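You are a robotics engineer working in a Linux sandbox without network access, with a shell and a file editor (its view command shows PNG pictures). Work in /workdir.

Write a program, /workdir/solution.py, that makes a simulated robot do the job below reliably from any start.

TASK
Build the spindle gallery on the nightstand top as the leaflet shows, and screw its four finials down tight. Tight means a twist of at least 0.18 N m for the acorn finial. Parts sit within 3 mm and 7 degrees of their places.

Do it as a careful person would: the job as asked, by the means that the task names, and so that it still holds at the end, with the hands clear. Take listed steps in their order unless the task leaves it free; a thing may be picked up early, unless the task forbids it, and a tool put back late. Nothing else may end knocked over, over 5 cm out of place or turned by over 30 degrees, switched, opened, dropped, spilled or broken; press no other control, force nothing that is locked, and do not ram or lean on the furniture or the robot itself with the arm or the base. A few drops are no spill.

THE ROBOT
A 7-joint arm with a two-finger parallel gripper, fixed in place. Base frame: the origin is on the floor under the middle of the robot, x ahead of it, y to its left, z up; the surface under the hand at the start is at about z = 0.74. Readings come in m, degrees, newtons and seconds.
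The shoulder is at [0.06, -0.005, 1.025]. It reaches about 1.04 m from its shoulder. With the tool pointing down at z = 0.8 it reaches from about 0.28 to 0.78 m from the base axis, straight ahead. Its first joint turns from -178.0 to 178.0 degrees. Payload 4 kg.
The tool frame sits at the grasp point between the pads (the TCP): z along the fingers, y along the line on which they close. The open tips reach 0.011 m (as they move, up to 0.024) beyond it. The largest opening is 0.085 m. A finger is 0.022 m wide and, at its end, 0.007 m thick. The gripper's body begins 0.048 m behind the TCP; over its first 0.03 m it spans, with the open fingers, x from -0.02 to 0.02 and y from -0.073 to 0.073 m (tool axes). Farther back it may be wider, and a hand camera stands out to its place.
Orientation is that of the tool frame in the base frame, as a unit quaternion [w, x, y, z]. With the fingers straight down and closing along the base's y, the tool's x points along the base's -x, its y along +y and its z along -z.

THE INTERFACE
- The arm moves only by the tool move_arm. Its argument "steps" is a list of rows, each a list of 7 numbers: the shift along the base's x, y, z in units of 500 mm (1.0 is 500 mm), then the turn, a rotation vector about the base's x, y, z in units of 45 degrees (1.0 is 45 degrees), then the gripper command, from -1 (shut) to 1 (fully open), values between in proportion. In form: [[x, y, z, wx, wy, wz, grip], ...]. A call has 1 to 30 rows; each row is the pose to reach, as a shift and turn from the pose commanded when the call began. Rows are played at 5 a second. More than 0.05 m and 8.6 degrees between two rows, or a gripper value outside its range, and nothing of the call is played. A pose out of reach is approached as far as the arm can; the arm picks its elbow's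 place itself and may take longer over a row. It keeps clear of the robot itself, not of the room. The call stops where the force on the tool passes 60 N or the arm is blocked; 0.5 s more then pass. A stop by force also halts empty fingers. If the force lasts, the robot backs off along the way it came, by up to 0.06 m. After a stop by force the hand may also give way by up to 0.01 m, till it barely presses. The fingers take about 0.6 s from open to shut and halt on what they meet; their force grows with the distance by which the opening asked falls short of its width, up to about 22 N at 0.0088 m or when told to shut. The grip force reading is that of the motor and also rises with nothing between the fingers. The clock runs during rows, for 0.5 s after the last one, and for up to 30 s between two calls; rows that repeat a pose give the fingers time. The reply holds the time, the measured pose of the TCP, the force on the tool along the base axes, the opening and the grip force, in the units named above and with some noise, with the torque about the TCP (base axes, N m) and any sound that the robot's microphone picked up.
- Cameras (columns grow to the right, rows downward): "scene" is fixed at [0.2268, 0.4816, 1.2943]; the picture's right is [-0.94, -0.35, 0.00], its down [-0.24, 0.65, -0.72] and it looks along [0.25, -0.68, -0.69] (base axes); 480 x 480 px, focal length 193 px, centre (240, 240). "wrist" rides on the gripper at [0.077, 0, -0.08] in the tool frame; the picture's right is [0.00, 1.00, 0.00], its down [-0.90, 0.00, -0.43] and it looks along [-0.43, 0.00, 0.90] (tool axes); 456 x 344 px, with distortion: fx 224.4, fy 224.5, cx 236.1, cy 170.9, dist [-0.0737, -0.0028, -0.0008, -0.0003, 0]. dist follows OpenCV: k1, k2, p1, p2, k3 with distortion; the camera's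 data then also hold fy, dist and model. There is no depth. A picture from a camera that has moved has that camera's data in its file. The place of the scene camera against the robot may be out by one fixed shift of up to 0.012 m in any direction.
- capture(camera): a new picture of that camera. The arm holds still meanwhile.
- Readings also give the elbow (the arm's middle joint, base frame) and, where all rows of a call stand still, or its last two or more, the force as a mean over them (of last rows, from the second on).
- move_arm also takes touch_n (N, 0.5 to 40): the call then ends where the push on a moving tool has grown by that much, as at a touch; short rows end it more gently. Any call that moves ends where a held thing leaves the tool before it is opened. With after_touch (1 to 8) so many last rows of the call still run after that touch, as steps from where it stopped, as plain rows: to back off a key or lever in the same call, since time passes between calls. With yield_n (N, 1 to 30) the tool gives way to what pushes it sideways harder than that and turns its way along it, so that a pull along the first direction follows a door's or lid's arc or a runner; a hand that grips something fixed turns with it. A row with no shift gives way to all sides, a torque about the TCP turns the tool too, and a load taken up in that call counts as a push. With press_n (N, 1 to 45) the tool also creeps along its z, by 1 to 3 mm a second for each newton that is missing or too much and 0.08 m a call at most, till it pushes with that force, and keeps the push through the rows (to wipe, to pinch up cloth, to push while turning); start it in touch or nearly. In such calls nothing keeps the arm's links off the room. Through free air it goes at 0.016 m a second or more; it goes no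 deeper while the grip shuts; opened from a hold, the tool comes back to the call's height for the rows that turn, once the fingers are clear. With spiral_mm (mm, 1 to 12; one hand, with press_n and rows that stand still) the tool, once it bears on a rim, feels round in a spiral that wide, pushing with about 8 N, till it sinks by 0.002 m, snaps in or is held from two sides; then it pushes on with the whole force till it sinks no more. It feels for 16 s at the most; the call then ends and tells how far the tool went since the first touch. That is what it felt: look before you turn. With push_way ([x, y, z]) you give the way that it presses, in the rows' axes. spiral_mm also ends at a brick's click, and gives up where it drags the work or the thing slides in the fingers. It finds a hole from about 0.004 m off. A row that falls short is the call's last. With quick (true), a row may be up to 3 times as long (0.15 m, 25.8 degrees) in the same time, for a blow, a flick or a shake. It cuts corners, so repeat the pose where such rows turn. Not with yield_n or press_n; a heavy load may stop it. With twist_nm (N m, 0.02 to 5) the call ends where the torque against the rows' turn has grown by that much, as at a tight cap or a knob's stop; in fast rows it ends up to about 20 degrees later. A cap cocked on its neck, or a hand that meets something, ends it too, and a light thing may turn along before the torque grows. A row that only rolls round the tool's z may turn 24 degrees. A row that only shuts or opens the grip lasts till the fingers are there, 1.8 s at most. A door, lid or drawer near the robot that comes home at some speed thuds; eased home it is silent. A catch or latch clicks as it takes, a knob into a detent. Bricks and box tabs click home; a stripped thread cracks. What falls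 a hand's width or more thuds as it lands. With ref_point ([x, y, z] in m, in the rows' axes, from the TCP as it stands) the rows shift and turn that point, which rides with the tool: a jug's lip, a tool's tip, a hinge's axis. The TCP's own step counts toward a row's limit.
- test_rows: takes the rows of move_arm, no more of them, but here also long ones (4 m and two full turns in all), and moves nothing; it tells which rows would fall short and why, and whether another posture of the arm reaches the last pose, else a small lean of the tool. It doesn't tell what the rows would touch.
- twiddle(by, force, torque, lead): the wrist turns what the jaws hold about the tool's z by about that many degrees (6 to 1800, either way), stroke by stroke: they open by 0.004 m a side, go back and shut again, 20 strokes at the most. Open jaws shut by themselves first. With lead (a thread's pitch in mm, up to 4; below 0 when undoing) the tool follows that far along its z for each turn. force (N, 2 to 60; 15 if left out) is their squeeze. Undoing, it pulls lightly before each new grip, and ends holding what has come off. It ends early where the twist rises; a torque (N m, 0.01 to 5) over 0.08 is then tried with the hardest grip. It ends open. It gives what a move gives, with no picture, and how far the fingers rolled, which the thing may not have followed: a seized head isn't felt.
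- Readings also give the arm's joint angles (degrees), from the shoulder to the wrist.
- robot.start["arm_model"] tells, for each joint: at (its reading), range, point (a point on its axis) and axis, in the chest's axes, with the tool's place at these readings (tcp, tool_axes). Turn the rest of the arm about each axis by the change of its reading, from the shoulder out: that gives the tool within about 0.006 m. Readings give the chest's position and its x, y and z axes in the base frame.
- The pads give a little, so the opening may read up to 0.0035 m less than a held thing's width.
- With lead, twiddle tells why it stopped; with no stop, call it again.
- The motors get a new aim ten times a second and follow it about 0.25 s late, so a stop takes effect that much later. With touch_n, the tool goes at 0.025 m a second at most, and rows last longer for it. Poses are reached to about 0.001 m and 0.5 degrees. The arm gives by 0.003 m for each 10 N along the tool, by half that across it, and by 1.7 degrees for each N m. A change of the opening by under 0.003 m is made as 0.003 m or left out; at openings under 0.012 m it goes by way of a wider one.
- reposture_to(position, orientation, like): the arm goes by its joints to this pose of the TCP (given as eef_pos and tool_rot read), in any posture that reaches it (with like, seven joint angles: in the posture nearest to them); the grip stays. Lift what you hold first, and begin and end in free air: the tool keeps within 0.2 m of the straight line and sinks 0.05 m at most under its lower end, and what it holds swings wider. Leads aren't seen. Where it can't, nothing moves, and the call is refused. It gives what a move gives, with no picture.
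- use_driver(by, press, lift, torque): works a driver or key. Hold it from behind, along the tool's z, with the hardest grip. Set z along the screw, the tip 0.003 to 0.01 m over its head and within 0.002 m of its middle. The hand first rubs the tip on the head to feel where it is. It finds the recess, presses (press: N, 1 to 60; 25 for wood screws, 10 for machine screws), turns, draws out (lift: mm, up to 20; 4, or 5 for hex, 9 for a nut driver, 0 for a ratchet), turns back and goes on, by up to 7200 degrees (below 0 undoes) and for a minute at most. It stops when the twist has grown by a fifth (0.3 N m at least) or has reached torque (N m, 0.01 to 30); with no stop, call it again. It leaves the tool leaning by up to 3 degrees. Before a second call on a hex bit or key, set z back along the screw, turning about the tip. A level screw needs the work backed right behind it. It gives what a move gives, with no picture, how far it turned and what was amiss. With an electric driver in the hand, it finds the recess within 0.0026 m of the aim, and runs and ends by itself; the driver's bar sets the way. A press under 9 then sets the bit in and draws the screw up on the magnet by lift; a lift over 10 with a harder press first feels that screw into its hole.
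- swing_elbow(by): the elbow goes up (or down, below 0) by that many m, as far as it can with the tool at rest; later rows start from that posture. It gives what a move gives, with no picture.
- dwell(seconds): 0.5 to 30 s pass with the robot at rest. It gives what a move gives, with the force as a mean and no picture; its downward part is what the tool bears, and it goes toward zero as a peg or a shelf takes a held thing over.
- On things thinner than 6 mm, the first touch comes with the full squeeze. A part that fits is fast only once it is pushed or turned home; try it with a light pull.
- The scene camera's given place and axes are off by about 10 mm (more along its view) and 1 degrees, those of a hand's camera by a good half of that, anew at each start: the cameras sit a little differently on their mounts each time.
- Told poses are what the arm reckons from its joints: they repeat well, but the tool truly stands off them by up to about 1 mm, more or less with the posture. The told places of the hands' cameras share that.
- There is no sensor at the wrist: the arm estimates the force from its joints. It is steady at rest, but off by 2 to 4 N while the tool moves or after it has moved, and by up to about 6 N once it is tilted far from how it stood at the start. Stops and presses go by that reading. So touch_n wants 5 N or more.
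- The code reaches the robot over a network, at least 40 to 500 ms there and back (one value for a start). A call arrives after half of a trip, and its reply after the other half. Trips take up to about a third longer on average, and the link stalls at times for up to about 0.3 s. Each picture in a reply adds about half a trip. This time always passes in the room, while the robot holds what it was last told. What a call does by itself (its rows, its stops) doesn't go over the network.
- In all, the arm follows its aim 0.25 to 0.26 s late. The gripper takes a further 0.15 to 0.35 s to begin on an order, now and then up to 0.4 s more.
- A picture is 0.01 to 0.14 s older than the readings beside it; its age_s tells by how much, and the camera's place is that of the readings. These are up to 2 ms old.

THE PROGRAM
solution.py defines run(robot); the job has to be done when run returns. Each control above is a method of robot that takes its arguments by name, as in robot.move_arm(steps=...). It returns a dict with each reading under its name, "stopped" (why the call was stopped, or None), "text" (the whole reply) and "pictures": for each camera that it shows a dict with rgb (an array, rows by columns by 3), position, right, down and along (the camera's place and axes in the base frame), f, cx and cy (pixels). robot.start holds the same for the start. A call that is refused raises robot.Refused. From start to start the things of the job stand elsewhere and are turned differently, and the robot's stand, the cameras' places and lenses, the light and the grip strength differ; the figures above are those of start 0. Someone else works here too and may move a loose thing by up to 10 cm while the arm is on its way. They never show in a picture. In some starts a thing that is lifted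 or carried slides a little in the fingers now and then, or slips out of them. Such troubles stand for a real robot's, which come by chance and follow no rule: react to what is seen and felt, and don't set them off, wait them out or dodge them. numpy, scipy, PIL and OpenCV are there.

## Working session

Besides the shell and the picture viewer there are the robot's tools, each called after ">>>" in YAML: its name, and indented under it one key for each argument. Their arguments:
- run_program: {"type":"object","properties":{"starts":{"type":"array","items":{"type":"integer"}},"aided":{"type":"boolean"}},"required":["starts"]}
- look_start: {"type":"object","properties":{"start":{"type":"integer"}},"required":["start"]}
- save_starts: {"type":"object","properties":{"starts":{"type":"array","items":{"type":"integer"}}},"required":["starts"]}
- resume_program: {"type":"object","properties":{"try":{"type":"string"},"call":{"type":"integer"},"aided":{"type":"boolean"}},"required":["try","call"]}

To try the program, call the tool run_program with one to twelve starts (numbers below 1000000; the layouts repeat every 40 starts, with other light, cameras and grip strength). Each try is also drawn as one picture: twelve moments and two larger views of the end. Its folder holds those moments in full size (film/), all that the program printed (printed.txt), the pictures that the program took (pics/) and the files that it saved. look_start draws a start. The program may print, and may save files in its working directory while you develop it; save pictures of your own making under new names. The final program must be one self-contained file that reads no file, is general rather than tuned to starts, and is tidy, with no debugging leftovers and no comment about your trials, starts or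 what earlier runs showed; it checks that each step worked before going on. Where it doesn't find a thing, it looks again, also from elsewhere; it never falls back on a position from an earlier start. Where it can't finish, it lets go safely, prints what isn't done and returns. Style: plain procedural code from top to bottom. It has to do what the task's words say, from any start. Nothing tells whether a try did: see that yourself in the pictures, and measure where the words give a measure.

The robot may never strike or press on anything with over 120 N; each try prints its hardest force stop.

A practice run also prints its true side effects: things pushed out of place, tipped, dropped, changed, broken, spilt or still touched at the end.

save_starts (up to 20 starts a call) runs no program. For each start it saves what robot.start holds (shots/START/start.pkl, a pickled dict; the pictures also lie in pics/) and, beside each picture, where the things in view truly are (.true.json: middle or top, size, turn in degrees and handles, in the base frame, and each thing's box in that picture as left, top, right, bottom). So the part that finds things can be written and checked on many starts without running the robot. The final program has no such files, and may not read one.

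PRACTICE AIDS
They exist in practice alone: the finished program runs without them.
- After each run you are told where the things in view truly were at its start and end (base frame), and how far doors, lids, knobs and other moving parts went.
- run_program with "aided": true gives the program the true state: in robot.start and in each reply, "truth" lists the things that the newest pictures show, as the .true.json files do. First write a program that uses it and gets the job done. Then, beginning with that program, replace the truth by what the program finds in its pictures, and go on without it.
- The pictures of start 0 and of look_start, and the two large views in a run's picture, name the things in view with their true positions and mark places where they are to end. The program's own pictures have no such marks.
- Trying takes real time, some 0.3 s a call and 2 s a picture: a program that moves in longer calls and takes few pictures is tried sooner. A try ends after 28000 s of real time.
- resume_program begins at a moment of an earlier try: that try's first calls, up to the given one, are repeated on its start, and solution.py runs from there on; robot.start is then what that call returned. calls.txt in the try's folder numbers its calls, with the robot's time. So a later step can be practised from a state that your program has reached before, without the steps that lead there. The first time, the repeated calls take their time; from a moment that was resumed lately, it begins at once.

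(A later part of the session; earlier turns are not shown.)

View /workdir/dev/m_scene_0.png

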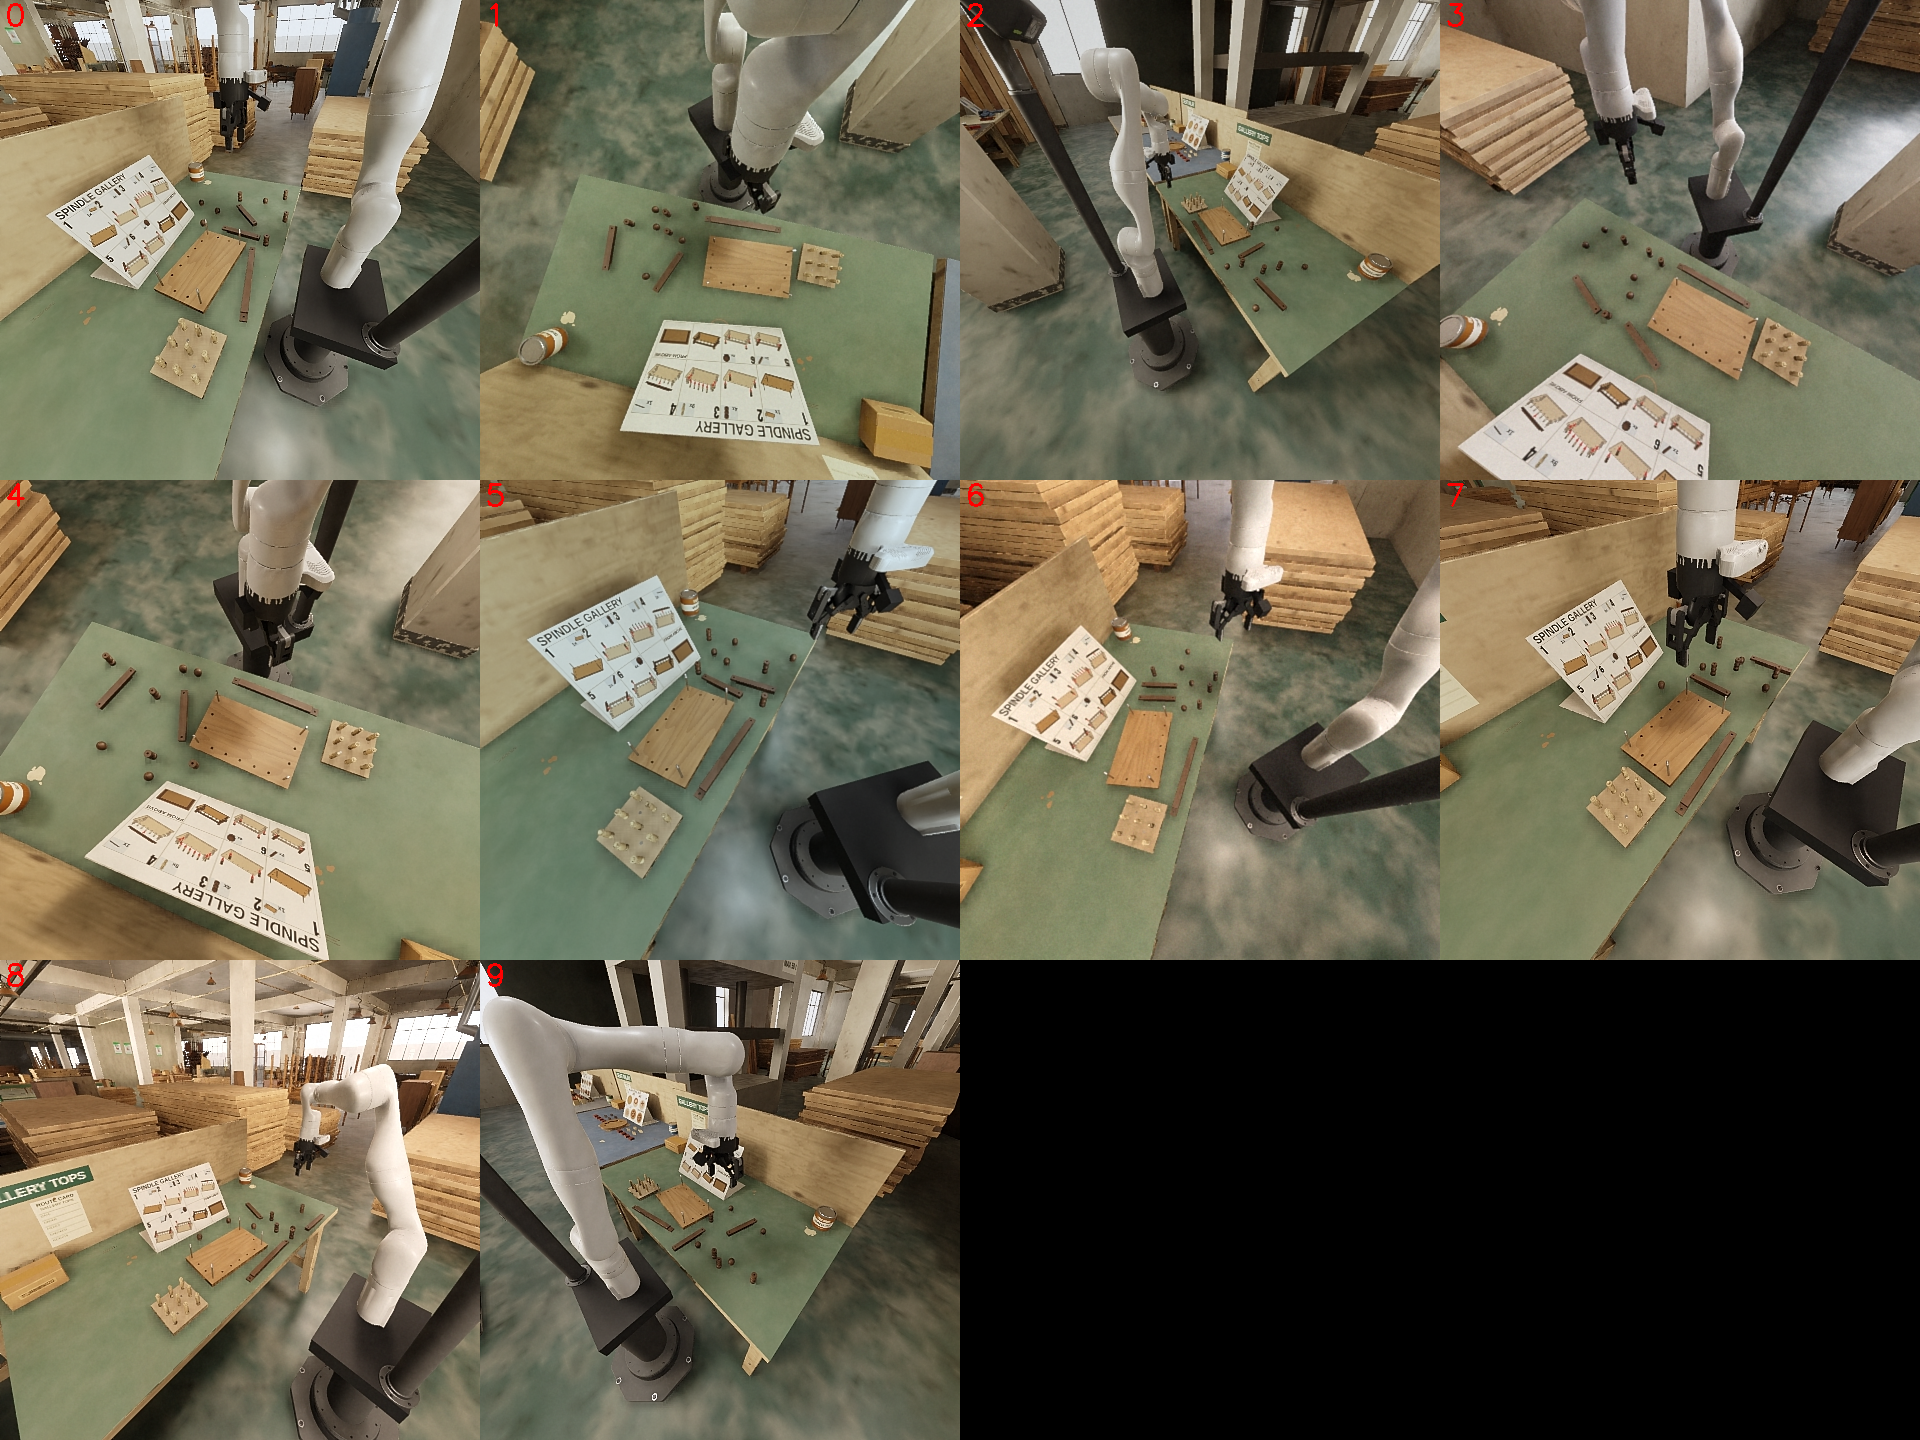

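View /workdir/dev/m_wrist_0.png

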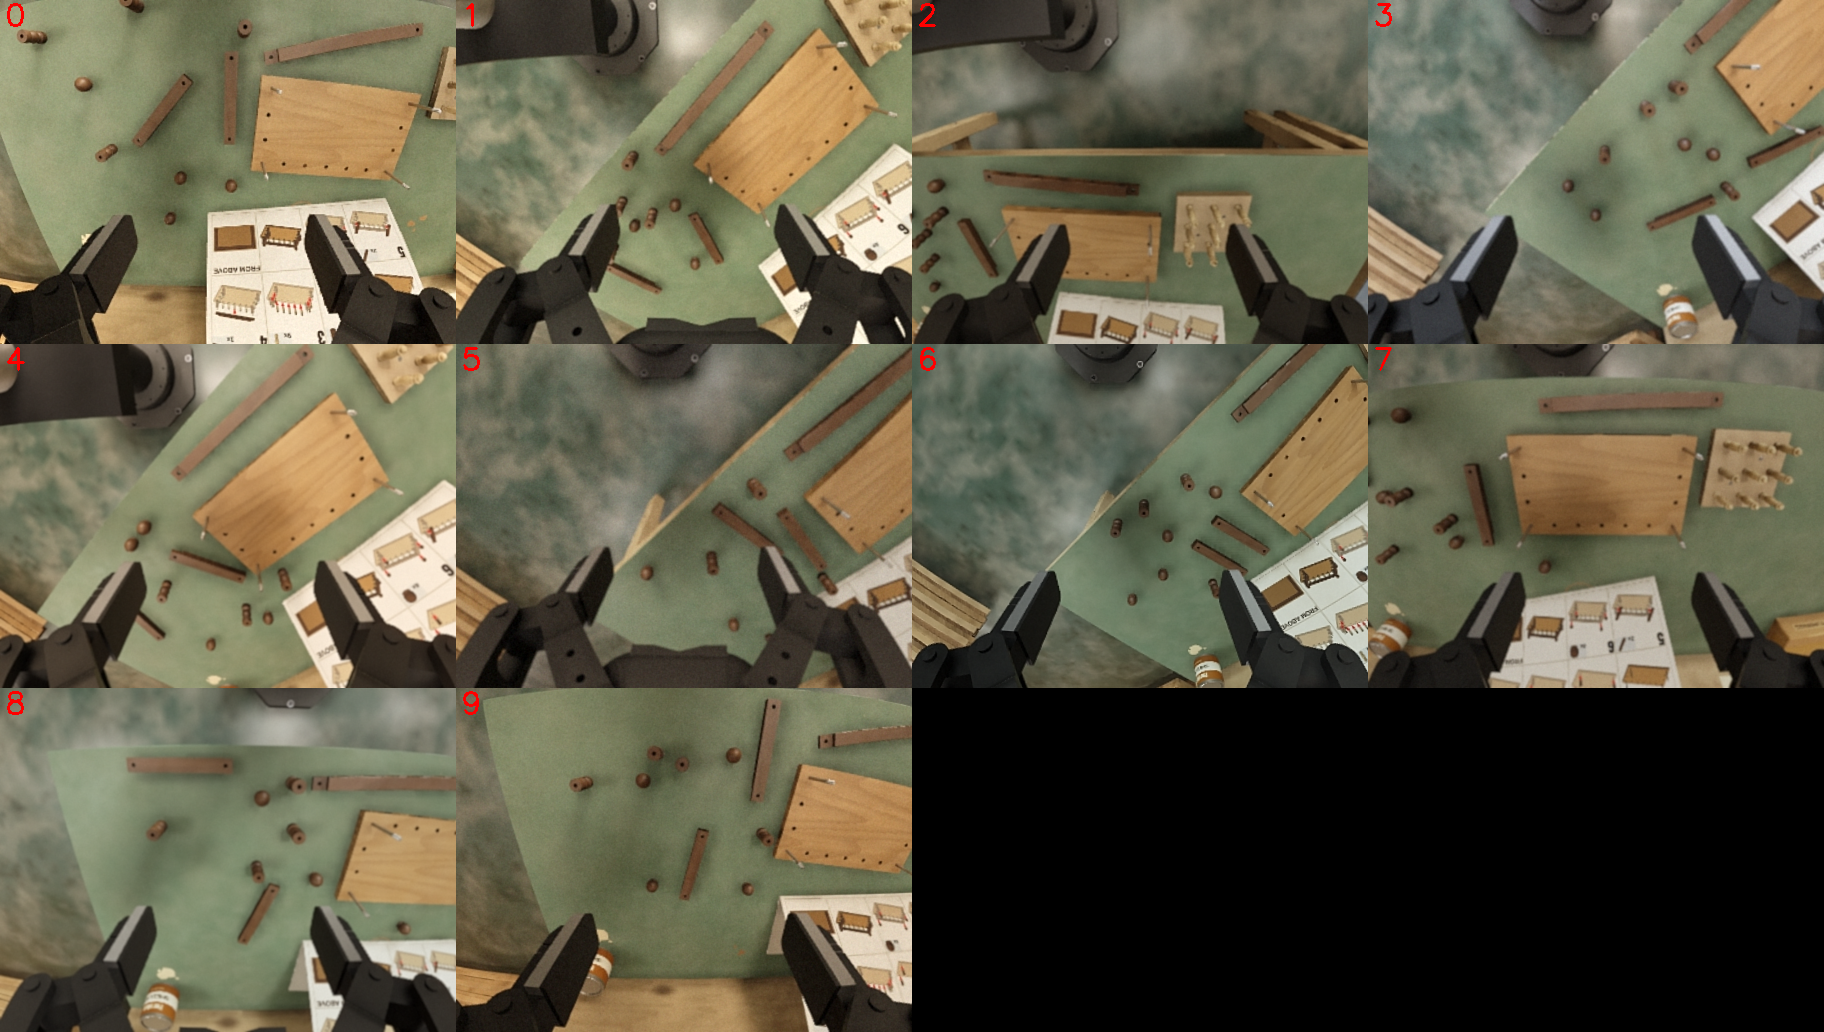

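>>> save_starts:
  starts: [20,21,22,23,24,25,26,27,28,29,30,31,32,33,34,35,36,37,38,39]

```text
shots/20: start.pkl, pics/000_scene.true.json, pics/000_wrist.true.json
shots/21: start.pkl, pics/000_scene.true.json, pics/000_wrist.true.json
shots/22: start.pkl, pics/000_scene.true.json, pics/000_wrist.true.json
shots/23: start.pkl, pics/000_scene.true.json, pics/000_wrist.true.json
shots/24: start.pkl, pics/000_scene.true.json, pics/000_wrist.true.json
shots/25: start.pkl, pics/000_scene.true.json, pics/000_wrist.true.json
shots/26: start.pkl, pics/000_scene.true.json, pics/000_wrist.true.json
shots/27: start.pkl, pics/000_scene.true.json, pics/000_wrist.true.json
shots/28: start.pkl, pics/000_scene.true.json, pics/000_wrist.true.json
shots/29: start.pkl, pics/000_scene.true.json, pics/000_wrist.true.json
shots/30: start.pkl, pics/000_scene.true.json, pics/000_wrist.true.json
shots/31: start.pkl, pics/000_scene.true.json, pics/000_wrist.true.json
shots/32: start.pkl, pics/000_scene.true.json, pics/000_wrist.true.json
shots/33: start.pkl, pics/000_scene.true.json, pics/000_wrist.true.json
shots/34: start.pkl, pics/000_scene.true.json, pics/000_wrist.true.json
shots/35: start.pkl, pics/000_scene.true.json, pics/000_wrist.true.json
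shots/36: start.pkl, pics/000_scene.true.json, pics/000_wrist.true.json
shots/37: start.pkl, pics/000_scene.true.json, pics/000_wrist.true.json
shots/38: start.pkl, pics/000_scene.true.json, pics/000_wrist.true.json
shots/39: start.pkl, pics/000_scene.true.json, pics/000_wrist.true.json
```

```bash
cd /workdir; cat > dev/stat.py <<'E'
import pickle, numpy as np, cv2, json
from scipy.spatial.transform import Rotation as Ro
np.set_printoptions(precision=3,suppress=True,linewidth=200)
for s in range(40):
    d=pickle.load(open(f'shots/{s}/start.pkl','rb'))
    T={}
    for cam in ['scene','wrist']:
        for t in json.load(open(f'shots/{s}/pics/000_{cam}.true.json'))['things']:
            T[(t['name'],tuple(t['centre']))]=t
    q=d['tool_rot'];R=Ro.from_quat([q[1],q[2],q[3],q[0]]).as_matrix()
    w=d['pictures']['wrist']
    top=[t for k,t in T.items() if k[0]=='nightstand top'][0]
    sp=np.array([t['centre'] for k,t in T.items() if k[0]=='turned spindle'])
    po=np.array([t['centre'] for k,t in T.items() if k[0]=='corner post'])
    print(s,R.T@(w['position']-d['eef_pos']),R.T@w['along'],R.T@w['right'],w['f'],w['cx'],w['cy'],w['dist'][:2],w['rgb'].shape[:2],'top',top['centre'][:2],top['yaw'],'sp r',np.hypot(*sp[:,:2].T).max().round(2),'po r',np.hypot(*po[:,:2].T).round(2), top['foot_top_z'])
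E
mv dev/stat.py dev/stats.py; python3 dev/stats.py
```

```text
0 [ 0.077  0.001 -0.081] [-0.429 -0.     0.903] [-0.001  1.    -0.   ] 224.4 236.1 170.9 [-0.074 -0.003] (344, 456) top [0.492, 0.109] -94.0 sp r 0.6 po r [0.63 0.54 0.37 0.33] [0.74, 0.834]
1 [ 0.076  0.    -0.081] [-0.428  0.     0.904] [-0.002  1.    -0.001] 224.4 236.1 170.9 [-0.074 -0.003] (344, 456) top [0.302, 0.55] -40.0 sp r 0.75 po r [0.51 0.44 0.57 0.62] [0.74, 0.834]
2 [ 0.076  0.    -0.08 ] [-0.429 -0.001  0.903] [-0.001  1.     0.   ] 224.4 236.1 170.9 [-0.074 -0.003] (344, 456) top [0.554, 0.22] -93.0 sp r 0.72 po r [0.56 0.64 0.69 0.48] [0.74, 0.834]
3 [ 0.077  0.001 -0.08 ] [-0.429 -0.001  0.903] [-0.001  1.     0.   ] 224.4 236.1 170.9 [-0.074 -0.003] (344, 456) top [0.295, 0.553] -42.0 sp r 0.75 po r [0.5  0.75 0.54 0.5 ] [0.74, 0.834]
4 [ 0.078  0.001 -0.081] [-0.431 -0.001  0.902] [0.    1.    0.001] 224.4 236.1 170.9 [-0.074 -0.003] (344, 456) top [0.302, 0.498] -48.0 sp r 0.71 po r [0.72 0.62 0.7  0.57] [0.74, 0.834]
5 [ 0.076  0.    -0.08 ] [-0.429  0.001  0.903] [-0.     1.    -0.001] 224.4 236.1 170.9 [-0.074 -0.003] (344, 456) top [0.429, 0.506] -40.0 sp r 0.74 po r [0.53 0.94 0.79 0.64] [0.74, 0.834]
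6 [ 0.076 -0.001 -0.081] [-0.431  0.001  0.902] [-0.     1.    -0.001] 224.4 236.1 170.9 [-0.074 -0.003] (344, 456) top [0.433, 0.54] 145.0 sp r 0.74 po r [0.59 0.54 0.84 0.56] [0.74, 0.834]
7 [ 0.076  0.    -0.08 ] [-0.431  0.     0.903] [ 0.  1. -0.] 224.4 236.1 170.9 [-0.074 -0.003] (344, 456) top [0.477, 0.173] -90.0 sp r 0.68 po r [0.56 0.69 0.53 0.43] [0.74, 0.834]
8 [ 0.076 -0.    -0.08 ] [-0.432  0.001  0.902] [-0.001  1.    -0.002] 224.4 236.1 170.9 [-0.074 -0.003] (344, 456) top [0.602, 0.136] 86.0 sp r 0.75 po r [0.55 0.65 0.48 0.64] [0.74, 0.834]
9 [ 0.077 -0.001 -0.081] [-0.43   0.     0.903] [0.001 1.    0.   ] 224.4 236.1 170.9 [-0.074 -0.003] (344, 456) top [0.479, 0.21] -97.0 sp r 0.68 po r [0.51 0.4  0.5  0.4 ] [0.74, 0.834]
10 [ 0.077  0.    -0.08 ] [-0.431  0.     0.902] [0.001 1.    0.   ] 224.4 236.1 170.9 [-0.074 -0.003] (344, 456) top [0.484, 0.146] -91.0 sp r 0.68 po r [0.45 0.34 0.63 0.39] [0.74, 0.834]
11 [ 0.076 -0.    -0.08 ] [-0.43   0.001  0.903] [-0.001  1.    -0.001] 224.4 236.1 170.9 [-0.074 -0.003] (344, 456) top [0.489, 0.084] -97.0 sp r 0.6 po r [0.47 0.64 0.64 0.52] [0.74, 0.834]
12 [ 0.077  0.001 -0.081] [-0.429  0.     0.903] [-0.     1.    -0.001] 224.4 236.1 170.9 [-0.074 -0.003] (344, 456) top [0.336, 0.509] 150.0 sp r 0.68 po r [0.41 0.76 0.78 0.49] [0.74, 0.834]
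13 [ 0.078 -0.    -0.081] [-0.43   0.002  0.903] [ 0.002  1.    -0.001] 224.4 236.1 170.9 [-0.074 -0.003] (344, 456) top [0.479, 0.173] -105.0 sp r 0.68 po r [0.41 0.44 0.62 0.43] [0.74, 0.834]
14 [ 0.076  0.001 -0.08 ] [-0.429 -0.     0.903] [0. 1. 0.] 224.4 236.1 170.9 [-0.074 -0.003] (344, 456) top [0.525, 0.216] -82.0 sp r 0.71 po r [0.48 0.42 0.73 0.61] [0.74, 0.834]
15 [ 0.076  0.    -0.081] [-0.43  -0.001  0.903] [-0.001  1.     0.001] 224.4 236.1 170.9 [-0.074 -0.003] (344, 456) top [0.539, 0.276] -75.0 sp r 0.75 po r [0.51 0.41 0.43 0.72] [0.74, 0.834]
16 [ 0.077  0.001 -0.08 ] [-0.43  -0.     0.903] [-0.001  1.    -0.   ] 224.4 236.1 170.9 [-0.074 -0.003] (344, 456) top [0.457, 0.23] -90.0 sp r 0.72 po r [0.31 0.33 0.39 0.47] [0.74, 0.834]
17 [ 0.078 -0.001 -0.081] [-0.431 -0.002  0.902] [-0.002  1.     0.001] 224.4 236.1 170.9 [-0.074 -0.003] (344, 456) top [0.301, 0.527] 144.0 sp r 0.71 po r [0.58 0.53 0.7  0.64] [0.74, 0.834]
18 [ 0.077  0.001 -0.081] [-0.432 -0.001  0.902] [0.001 1.    0.001] 224.4 236.1 170.9 [-0.074 -0.003] (344, 456) top [0.405, 0.475] -58.0 sp r 0.69 po r [0.61 0.64 0.59 0.76] [0.74, 0.834]
19 [ 0.077 -0.001 -0.08 ] [-0.429  0.001  0.903] [ 0.001  1.    -0.001] 224.4 236.1 170.9 [-0.074 -0.003] (344, 456) top [0.361, 0.515] -58.0 sp r 0.72 po r [0.57 0.79 0.65 0.62] [0.74, 0.834]
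20 [ 0.077 -0.001 -0.08 ] [-0.431 -0.     0.902] [0. 1. 0.] 224.4 236.1 170.9 [-0.074 -0.003] (344, 456) top [0.482, 0.125] -80.0 sp r 0.6 po r [0.55 0.53 0.44 0.36] [0.74, 0.834]
21 [ 0.077  0.001 -0.08 ] [-0.431 -0.001  0.902] [-0.003  1.     0.   ] 224.4 236.1 170.9 [-0.074 -0.003] (344, 456) top [0.364, 0.421] -45.0 sp r 0.65 po r [0.64 0.69 0.45 0.64] [0.74, 0.834]
22 [ 0.078 -0.001 -0.081] [-0.431 -0.     0.902] [0.001 1.    0.001] 224.4 236.1 170.9 [-0.074 -0.003] (344, 456) top [0.336, 0.575] 143.0 sp r 0.75 po r [0.55 0.5  0.75 0.55] [0.74, 0.834]
23 [ 0.078 -0.    -0.08 ] [-0.429 -0.001  0.903] [-0.001  1.     0.001] 224.4 236.1 170.9 [-0.074 -0.003] (344, 456) top [0.539, 0.174] 92.0 sp r 0.71 po r [0.53 0.41 0.52 0.51] [0.74, 0.834]
24 [ 0.078 -0.    -0.081] [-0.431  0.     0.902] [0.001 1.    0.001] 224.4 236.1 170.9 [-0.074 -0.003] (344, 456) top [0.406, 0.481] -67.0 sp r 0.69 po r [0.83 0.6  0.85 0.45] [0.74, 0.834]
25 [ 0.077  0.001 -0.08 ] [-0.431  0.001  0.902] [-0.001  1.    -0.002] 224.4 236.1 170.9 [-0.074 -0.003] (344, 456) top [0.556, 0.216] 95.0 sp r 0.71 po r [0.68 0.53 0.58 0.39] [0.74, 0.834]
26 [ 0.077  0.001 -0.081] [-0.429 -0.     0.903] [0.001 1.    0.001] 224.4 236.1 170.9 [-0.074 -0.003] (344, 456) top [0.462, 0.188] -84.0 sp r 0.64 po r [0.46 0.55 0.51 0.61] [0.74, 0.834]
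27 [ 0.076  0.    -0.08 ] [-0.432  0.001  0.902] [ 0.001  1.    -0.001] 224.4 236.1 170.9 [-0.074 -0.003] (344, 456) top [0.296, 0.559] -45.0 sp r 0.75 po r [0.71 0.65 0.5  0.65] [0.74, 0.834]Traceback (most recent call last):
  File "/workdir/dev/stats.py", line 15, in <module>
    print(s,R.T@(w['position']-d['eef_pos']),R.T@w['along'],R.T@w['right'],w['f'],w['cx'],w['cy'],w['dist'][:2],w['rgb'].shape[:2],'top',top['centre'][:2],top['yaw'],'sp r',np.hypot(*sp[:,:2].T).max().round(2),'po r',np.hypot(*po[:,:2].T).round(2), top['foot_top_z'])
                                                                                                                                                                                       ~~^^^^^^
IndexError: too many indices for array: array is 1-dimensional, but 2 were indexed
```

```bash
cd /workdir; cat > dev/base.py <<'E'
import numpy as np, cv2, pickle
from scipy.spatial.transform import Rotation as Ro
np.set_printoptions(precision=4,suppress=True,linewidth=200)
S={}
def quat2R(q): return Ro.from_quat([q[1],q[2],q[3],q[0]]).as_matrix()
def down(yaw=0,pitch=0,roll=0):
    return Ro.from_euler('z',yaw,degrees=True).as_matrix()@np.diag([-1.,1,-1])@Ro.from_euler('yx',[pitch,roll],degrees=True).as_matrix()
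def init(robot):
    S['robot']=robot; S['r']=robot.start
    S['p']=np.array(robot.start['eef_pos']); S['R']=quat2R(robot.start['tool_rot']); S['g']=1.0; S['n']=0; S['log']=[]
def brief(r):
    return f"t={r['clock']} p={r['eef_pos']} q={r['tool_rot']} F={r['wrist_force']} M={r['moment']} o={r['opening']} g={r['grip_force']} st={r['stopped']}"
def go(p=None,R=None,g=None,step=0.045,hold=0,**kw):
    p=S['p'] if p is None else np.array(p,float); R=S['R'] if R is None else R; g=S['g'] if g is None else g
    d=p-S['p']; w=Ro.from_matrix(R@S['R'].T).as_rotvec(degrees=True)
    n=max(1,int(np.ceil(max(np.linalg.norm(d)/step,np.linalg.norm(w)/8))))
    k=int(np.ceil((n+hold)/30)); m=int(np.ceil(n/k))
    for j in range(k):
        rows=[[*(d/k*(i+1)/m/0.5),*(w/k*(i+1)/m/45),g] for i in range(m)]
        if j==k-1: rows+=[rows[-1]]*hold
        r=S['robot'].move_arm(steps=[[float(x) for x in a] for a in rows],**kw)
    S['p']=p;S['R']=R;S['g']=g;S['r']=r
    return r
def snap(name,cam='wrist'):
    r=S['robot'].capture(camera=cam)
    S['log'].append((name,r))
    return r
def dump(): pickle.dump(S['log'],open('log.pkl','wb'))
def lookat(t,dist,yaw,pitch=25.5):
    R=down(yaw,pitch)
    c=np.array(t)-R@np.array([-0.43,0,0.903])*dist
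    return c-R@np.array([0.077,0,-0.08]),R
E
cat dev/base.py > solution.py; cat >> solution.py <<'E'
def run(robot):
    init(robot)
    print(robot.start.get('truth'))
    r=go([0.45,0.1,1.05],down(0,-20)); print(r['text']); print(r.keys(), r['pictures'].keys())
    r=snap('a'); print(r['text']); print(r.keys())
    for y in (0.05,0.15,0.25):
        for z in (1.0,0.94):
            r=go([0.60,y,z],down(0,-25)); print(brief(r)); snap('l')
    r=go([0.45,0.1,1.05],down(0,0))
    for t,d,yaw,pi in [([0.492,0.109,0.76],0.28,0,25),([0.492,0.109,0.76],0.25,0,0),([0.39,0.375,0.78],0.2,0,0),([0.39,0.375,0.78],0.2,0,25),([0.433,-0.094,0.75],0.2,0,25),([0.33,0.109,0.75],0.22,0,0),([0.55,-0.2,0.75],0.2,0,0)]:
        p,R=lookat(t,d,yaw,pi); r=go(p,R); print(brief(r)); snap('v')
    dump()
E
```

```text
(no output)
```

>>> run_program:
  starts: [0]
  aided: true

```text
start 0: the program ran to its end; ended at 32 s after 29 calls; force stops 0; side effects: none; picture: runs/004_start0/film.png
truly, at the start (base frame, m): nightstand top middle [0.492, 0.109, 0.787], turned -94.0 degrees; corner post middle [0.529, -0.34, 0.765], turned 30.0 degrees; corner post middle [0.313, -0.436, 0.765], turned -121.0 degrees; corner post middle [0.277, -0.248, 0.765], turned 37.0 degrees; corner post middle [0.319, -0.071, 0.765], turned 179.0 degrees; turned spindle middle [0.345, 0.42, 0.783], turned -90.0 degrees; turned spindle middle [0.345, 0.375, 0.783], turned -90.0 degrees; turned spindle middle [0.345, 0.33, 0.783], turned -90.0 degrees; turned spindle middle [0.39, 0.42, 0.783], turned -90.0 degrees; turned spindle middle [0.39, 0.375, 0.783], turned -90.0 degrees; turned spindle middle [0.39, 0.33, 0.783], turned -90.0 degrees; turned spindle middle [0.435, 0.42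, 0.783], turned -90.0 degrees; turned spindle middle [0.435, 0.375, 0.783], turned -90.0 degrees; turned spindle middle [0.435, 0.33, 0.783], turned -90.0 degrees; long rail middle [0.33, 0.109, 0.748], turned -77.0 degrees; short rail middle [0.433, -0.094, 0.748], turned -2.0 degrees
truly, at the end (base frame, m): nightstand top middle [0.492, 0.109, 0.787], turned -94.0 degrees; corner post middle [0.529, -0.34, 0.765], turned 30.0 degrees; corner post middle [0.313, -0.436, 0.765], turned -121.0 degrees; corner post middle [0.277, -0.248, 0.765], turned 37.0 degrees; corner post middle [0.319, -0.071, 0.765], turned 179.0 degrees; turned spindle middle [0.345, 0.42, 0.783], turned -90.0 degrees; turned spindle middle [0.345, 0.375, 0.783], turned -90.0 degrees; turned spindle middle [0.345, 0.33, 0.783], turned -90.0 degrees; turned spindle middle [0.39, 0.42, 0.783], turned -90.0 degrees; turned spindle middle [0.39, 0.375, 0.783], turned -90.0 degrees; turned spindle middle [0.39, 0.33, 0.783], turned -90.0 degrees; turned spindle middle [0.435, 0.42, 0.783], turned -90.0 degrees; turned spindle middle [0.435, 0.375, 0.783], turned -90.0 degrees; turned spindle middle [0.435, 0.33, 0.783], turned -90.0 degrees; long rail middle [0.33, 0.109, 0.748], turned -77.0 degrees; short rail middle [0.433, -0.094, 0.748], turned -2.0 degrees
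.016], 'yaw': -2.0, 'tilt': 0, 'foot_top_z': [0.74, 0.756]}]
clock: 3.0
eef_pos: [0.4506, 0.0997, 1.0502]
tool_rot: [0.172, 0.0, 0.985, 0.0]
wrist_force: [-0.3, -0.1, 0.8]
moment: [0.08, 0.03, 0.11]
opening: 0.0852
grip_force: 0.1
joint angles: [101.6, 18.9, 105.1, 110.2, -22.5, 56.2, -169.4]
elbow: [0.045, 0.1419, 1.421]
joints allow a turn about the tool's z of: [50.0, -360.0]
chest position: [0.0001, -0.0002, 1.0249]
chest axes: [[1.0, 0.0, 0.0], [0.0, 1.0, 0.0001], [0.0, -0.0001, 1.0]]
dict_keys(['stopped', 'text', 'clock', 'eef_pos', 'tool_rot', 'wrist_force', 'moment', 'opening', 'grip_force', 'joint angles', 'elbow', "joints allow a turn about the tool's z of", 'chest position', 'chest axes', 'truth', 'pictures']) dict_keys([])
taken
dict_keys(['stopped', 'text', 'taken', 'truth', 'pictures'])
t=5.0 p=[0.6002, 0.0495, 0.9992] q=[0.213, 0.001, 0.977, 0.001] F=[-0.9, -0.3, -1.6] M=[-0.01, -0.33, 0.08] o=0.0852 g=0.0 st=None
t=6.3 p=[0.5999, 0.0501, 0.9397] q=[0.217, -0.001, 0.976, -0.001] F=[-0.9, 1.0, 1.0] M=[-0.32, -0.16, -0.07] o=0.0852 g=0.0 st=None
t=7.9 p=[0.6001, 0.1496, 0.9999] q=[0.217, 0.001, 0.976, -0.002] F=[-1.5, 1.1, -0.5] M=[-0.18, -0.38, -0.12] o=0.0852 g=0.1 st=None
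t=9.4 p=[0.5999, 0.1497, 0.9397] q=[0.217, 0.0, 0.976, -0.002] F=[-1.9, -0.1, 1.8] M=[0.05, -0.41, 0.04] o=0.0852 g=0.0 st=None
t=11.0 p=[0.5998, 0.2505, 0.9998] q=[0.216, 0.0, 0.976, -0.002] F=[-1.7, 1.1, -1.1] M=[-0.16, -0.46, -0.01] o=0.0852 g=0.0 st=None
t=12.4 p=[0.6005, 0.2497, 0.9401] q=[0.217, 0.0, 0.976, -0.002] F=[-2.1, -0.4, 1.6] M=[0.1, -0.28, 0.07] o=0.0852 g=0.1 st=None
t=16.1 p=[0.5261, 0.1092, 0.9352] q=[-0.216, 0.001, 0.976, -0.001] F=[0.3, -0.7, -0.9] M=[0.04, 0.12, 0.16] o=0.0852 g=0.2 st=None
t=17.8 p=[0.4611, 0.1088, 0.906] q=[0.0, 0.002, 1.0, 0.003] F=[-0.3, 0.4, -1.0] M=[0.03, -0.07, -0.01] o=0.0852 g=0.1 st=None
t=20.5 p=[0.3802, 0.3753, 0.88] q=[0.0, 0.001, 1.0, 0.001] F=[-1.3, -0.1, 1.4] M=[0.19, -0.33, 0.08] o=0.0852 g=0.0 st=None
t=22.1 p=[0.4073, 0.3736, 0.877] q=[-0.136, -0.003, 0.991, 0.001] F=[0.1, 1.0, -0.2] M=[-0.23, 0.1, 0.04] o=0.0852 g=0.0 st=None
t=25.5 p=[0.4505, -0.0967, 0.8466] q=[-0.136, -0.003, 0.991, 0.003] F=[1.0, 0.2, -0.6] M=[-0.24, 0.29, 0.03] o=0.0852 g=0.0 st=None
t=27.8 p=[0.2951, 0.1077, 0.8702] q=[0.084, -0.001, 0.996, 0.002] F=[-0.8, -2.5, -0.4] M=[0.34, -0.3, 0.13] o=0.0852 g=0.1 st=None
t=31.3 p=[0.5244, -0.2006, 0.8525] q=[0.082, -0.001, 0.997, 0.003] F=[-1.3, -0.8, 0.4] M=[0.02, -0.34, -0.08] o=0.0852 g=0.1 st=None
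```

```bash
cd /workdir; ls -R runs/004_start0 | head -80; cat runs/004_start0/calls.txt | cut -c1-200 | head -40; cat > dev/mk.py <<'E'
import sys,cv2,numpy as np
out=sys.argv[1]; sc=float(sys.argv[2]); nc=int(sys.argv[3]); fs=sys.argv[4:]
ims=[]
for f in fs:
    im=cv2.resize(cv2.imread(f),None,fx=sc,fy=sc,interpolation=cv2.INTER_CUBIC if sc>1 else cv2.INTER_AREA)
    cv2.putText(im,f.split('/')[-1][:-4],(3,14),0,0.5,(0,0,255),1); ims.append(im)
H=max(i.shape[0] for i in ims);W=max(i.shape[1] for i in ims)
ims=[cv2.copyMakeBorder(i,0,H-i.shape[0],0,W-i.shape[1],0) for i in ims]
while len(ims)%nc: ims.append(ims[0]*0)
cv2.imwrite(out,np.vstack([np.hstack(ims[i:i+nc]) for i in range(0,len(ims),nc)]))
E
python3 dev/mk.py dev/o.png 1 4 runs/004_start0/pics/*wrist.png
```

```text
runs/004_start0:
calls.txt
film
film.png
log.pkl
pics
printed.txt
solution.py

runs/004_start0/film:
00_0s.png
01_5s.png
02_5s.png
03_11s.png
04_11s.png
05_16s.png
06_16s.png
07_22s.png
08_22s.png
09_28s.png
10_28s.png
11_32s.png

runs/004_start0/pics:
000_scene.json
000_scene.png
000_wrist.json
000_wrist.png
002_wrist.json
002_wrist.png
004_wrist.json
004_wrist.png
007_wrist.json
007_wrist.png
009_wrist.json
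009_wrist.png
011_wrist.json
011_wrist.png
014_wrist.json
014_wrist.png
016_wrist.json
016_wrist.png
020_wrist.json
020_wrist.png
022_wrist.json
022_wrist.png
024_wrist.json
024_wrist.png
027_wrist.json
027_wrist.png
029_wrist.json
029_wrist.png
032_wrist.json
032_wrist.png
034_wrist.json
034_wrist.png
1 3.0 s move_arm
2 3.1 s capture
3 5.0 s move_arm
4 5.1 s capture
5 6.3 s move_arm
6 6.5 s capture
7 7.9 s move_arm
8 8.1 s capture
9 9.4 s move_arm
10 9.6 s capture
11 11.0 s move_arm
12 11.2 s capture
13 12.4 s move_arm
14 12.6 s capture
15 14.6 s move_arm
16 16.1 s move_arm
17 16.3 s capture
18 17.8 s move_arm
19 18.0 s capture
20 20.5 s move_arm
21 20.7 s capture
22 22.1 s move_arm
23 22.3 s capture
24 25.5 s move_arm
25 25.6 s capture
26 27.8 s move_arm
27 28.0 s capture
28 31.3 s move_arm
29 31.5 s capture
```

View /workdir/dev/o.png

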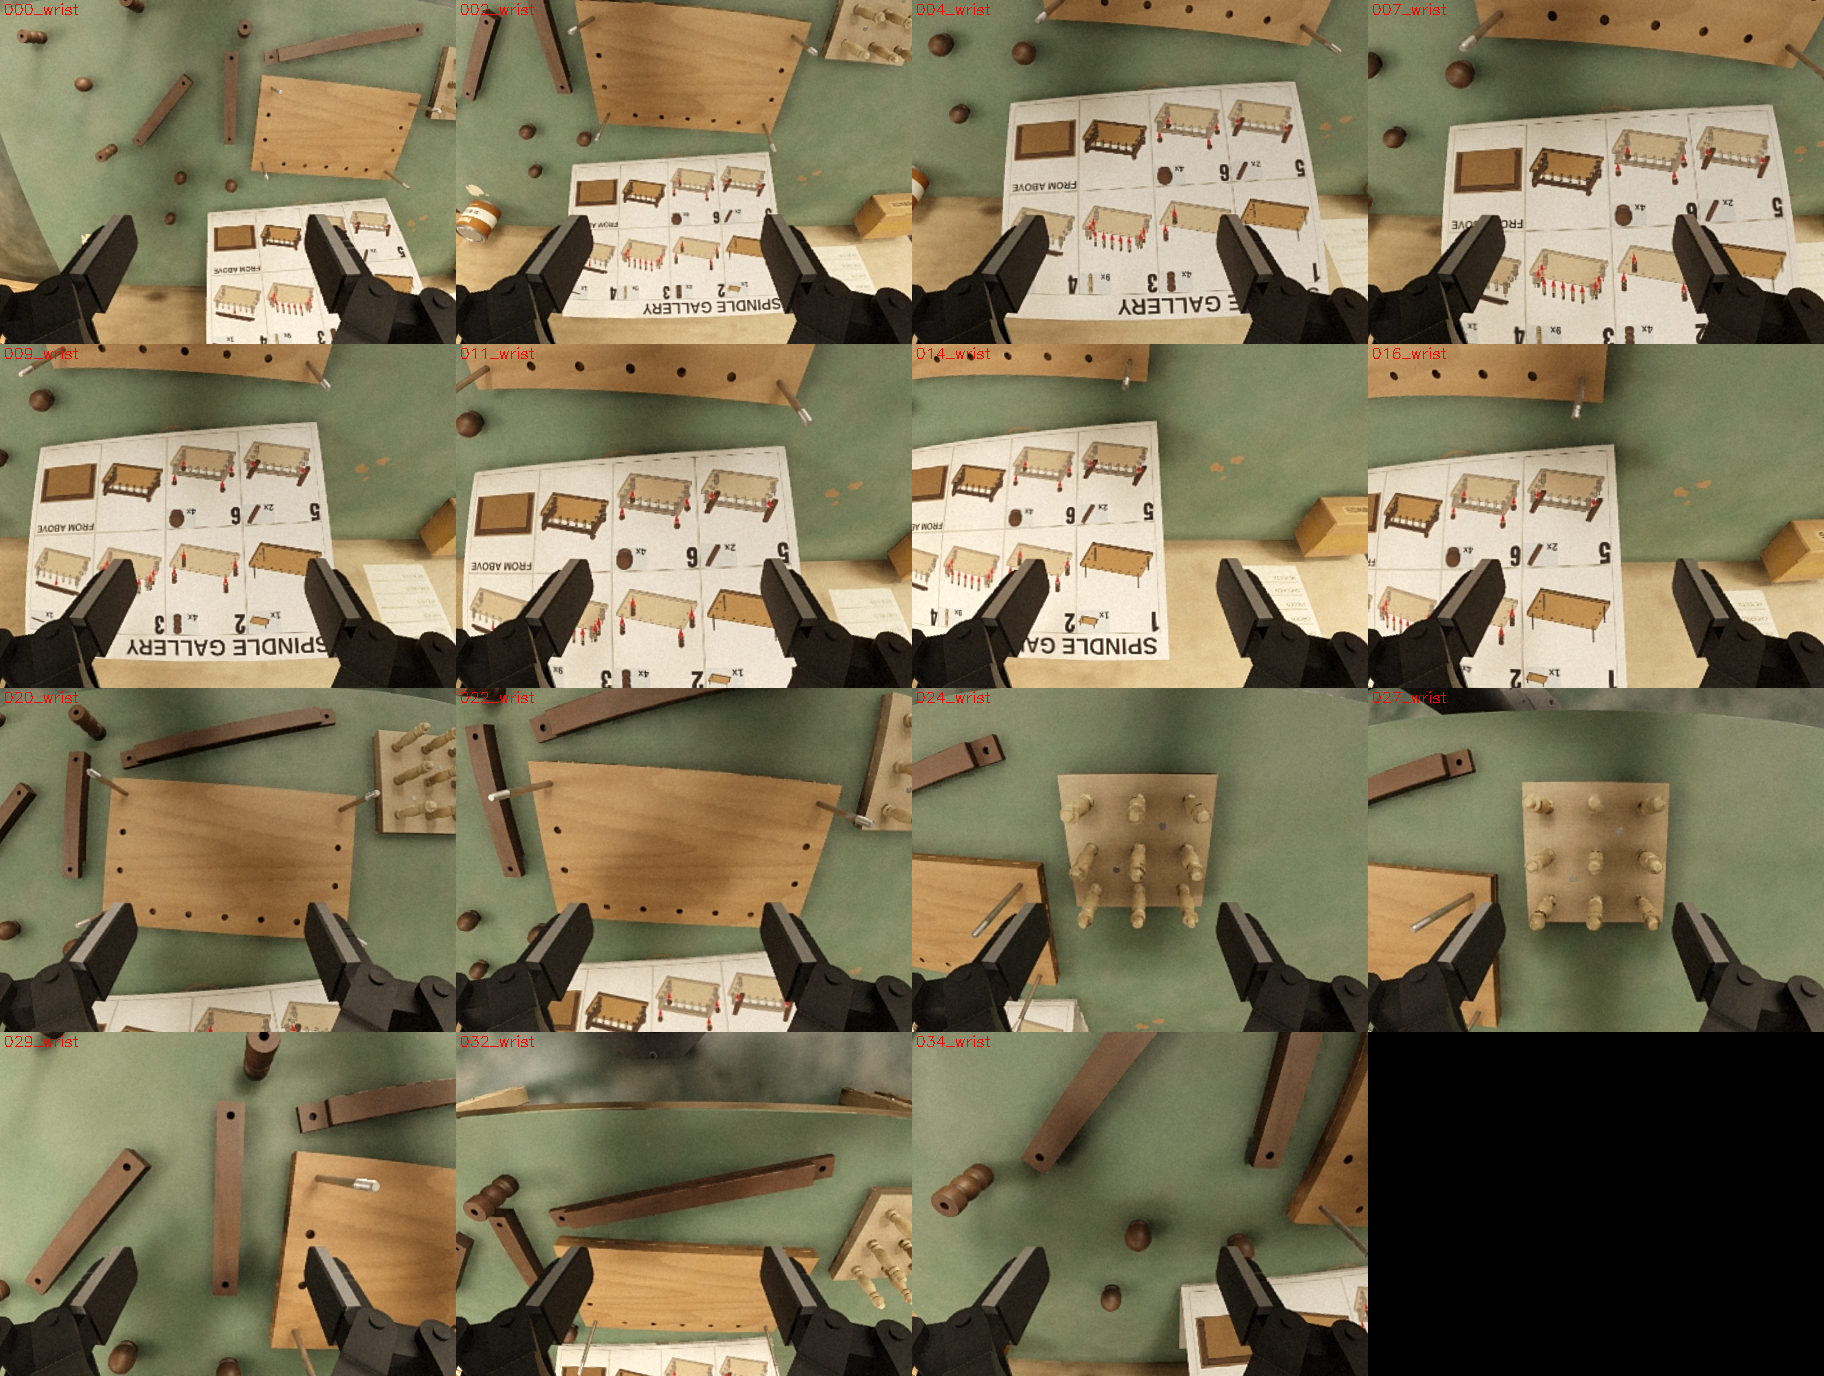

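```bash
cd /workdir; python3 -c "
import cv2,numpy as np
a=cv2.imread('runs/004_start0/pics/011_wrist.png')[90:344,0:350]
b=cv2.imread('runs/004_start0/pics/007_wrist.png')[90:344,60:410]
o=np.vstack([cv2.resize(cv2.rotate(x,cv2.ROTATE_180),None,fx=3.5,fy=3.5,interpolation=cv2.INTER_LANCZOS4) for x in (a,b)])
cv2.imwrite('dev/o.png',o)
"; python3 dev/mk.py dev/o2.png 2 2 runs/004_start0/pics/0{24,29,32,34}_wrist.png
```

```text
(no output)
```

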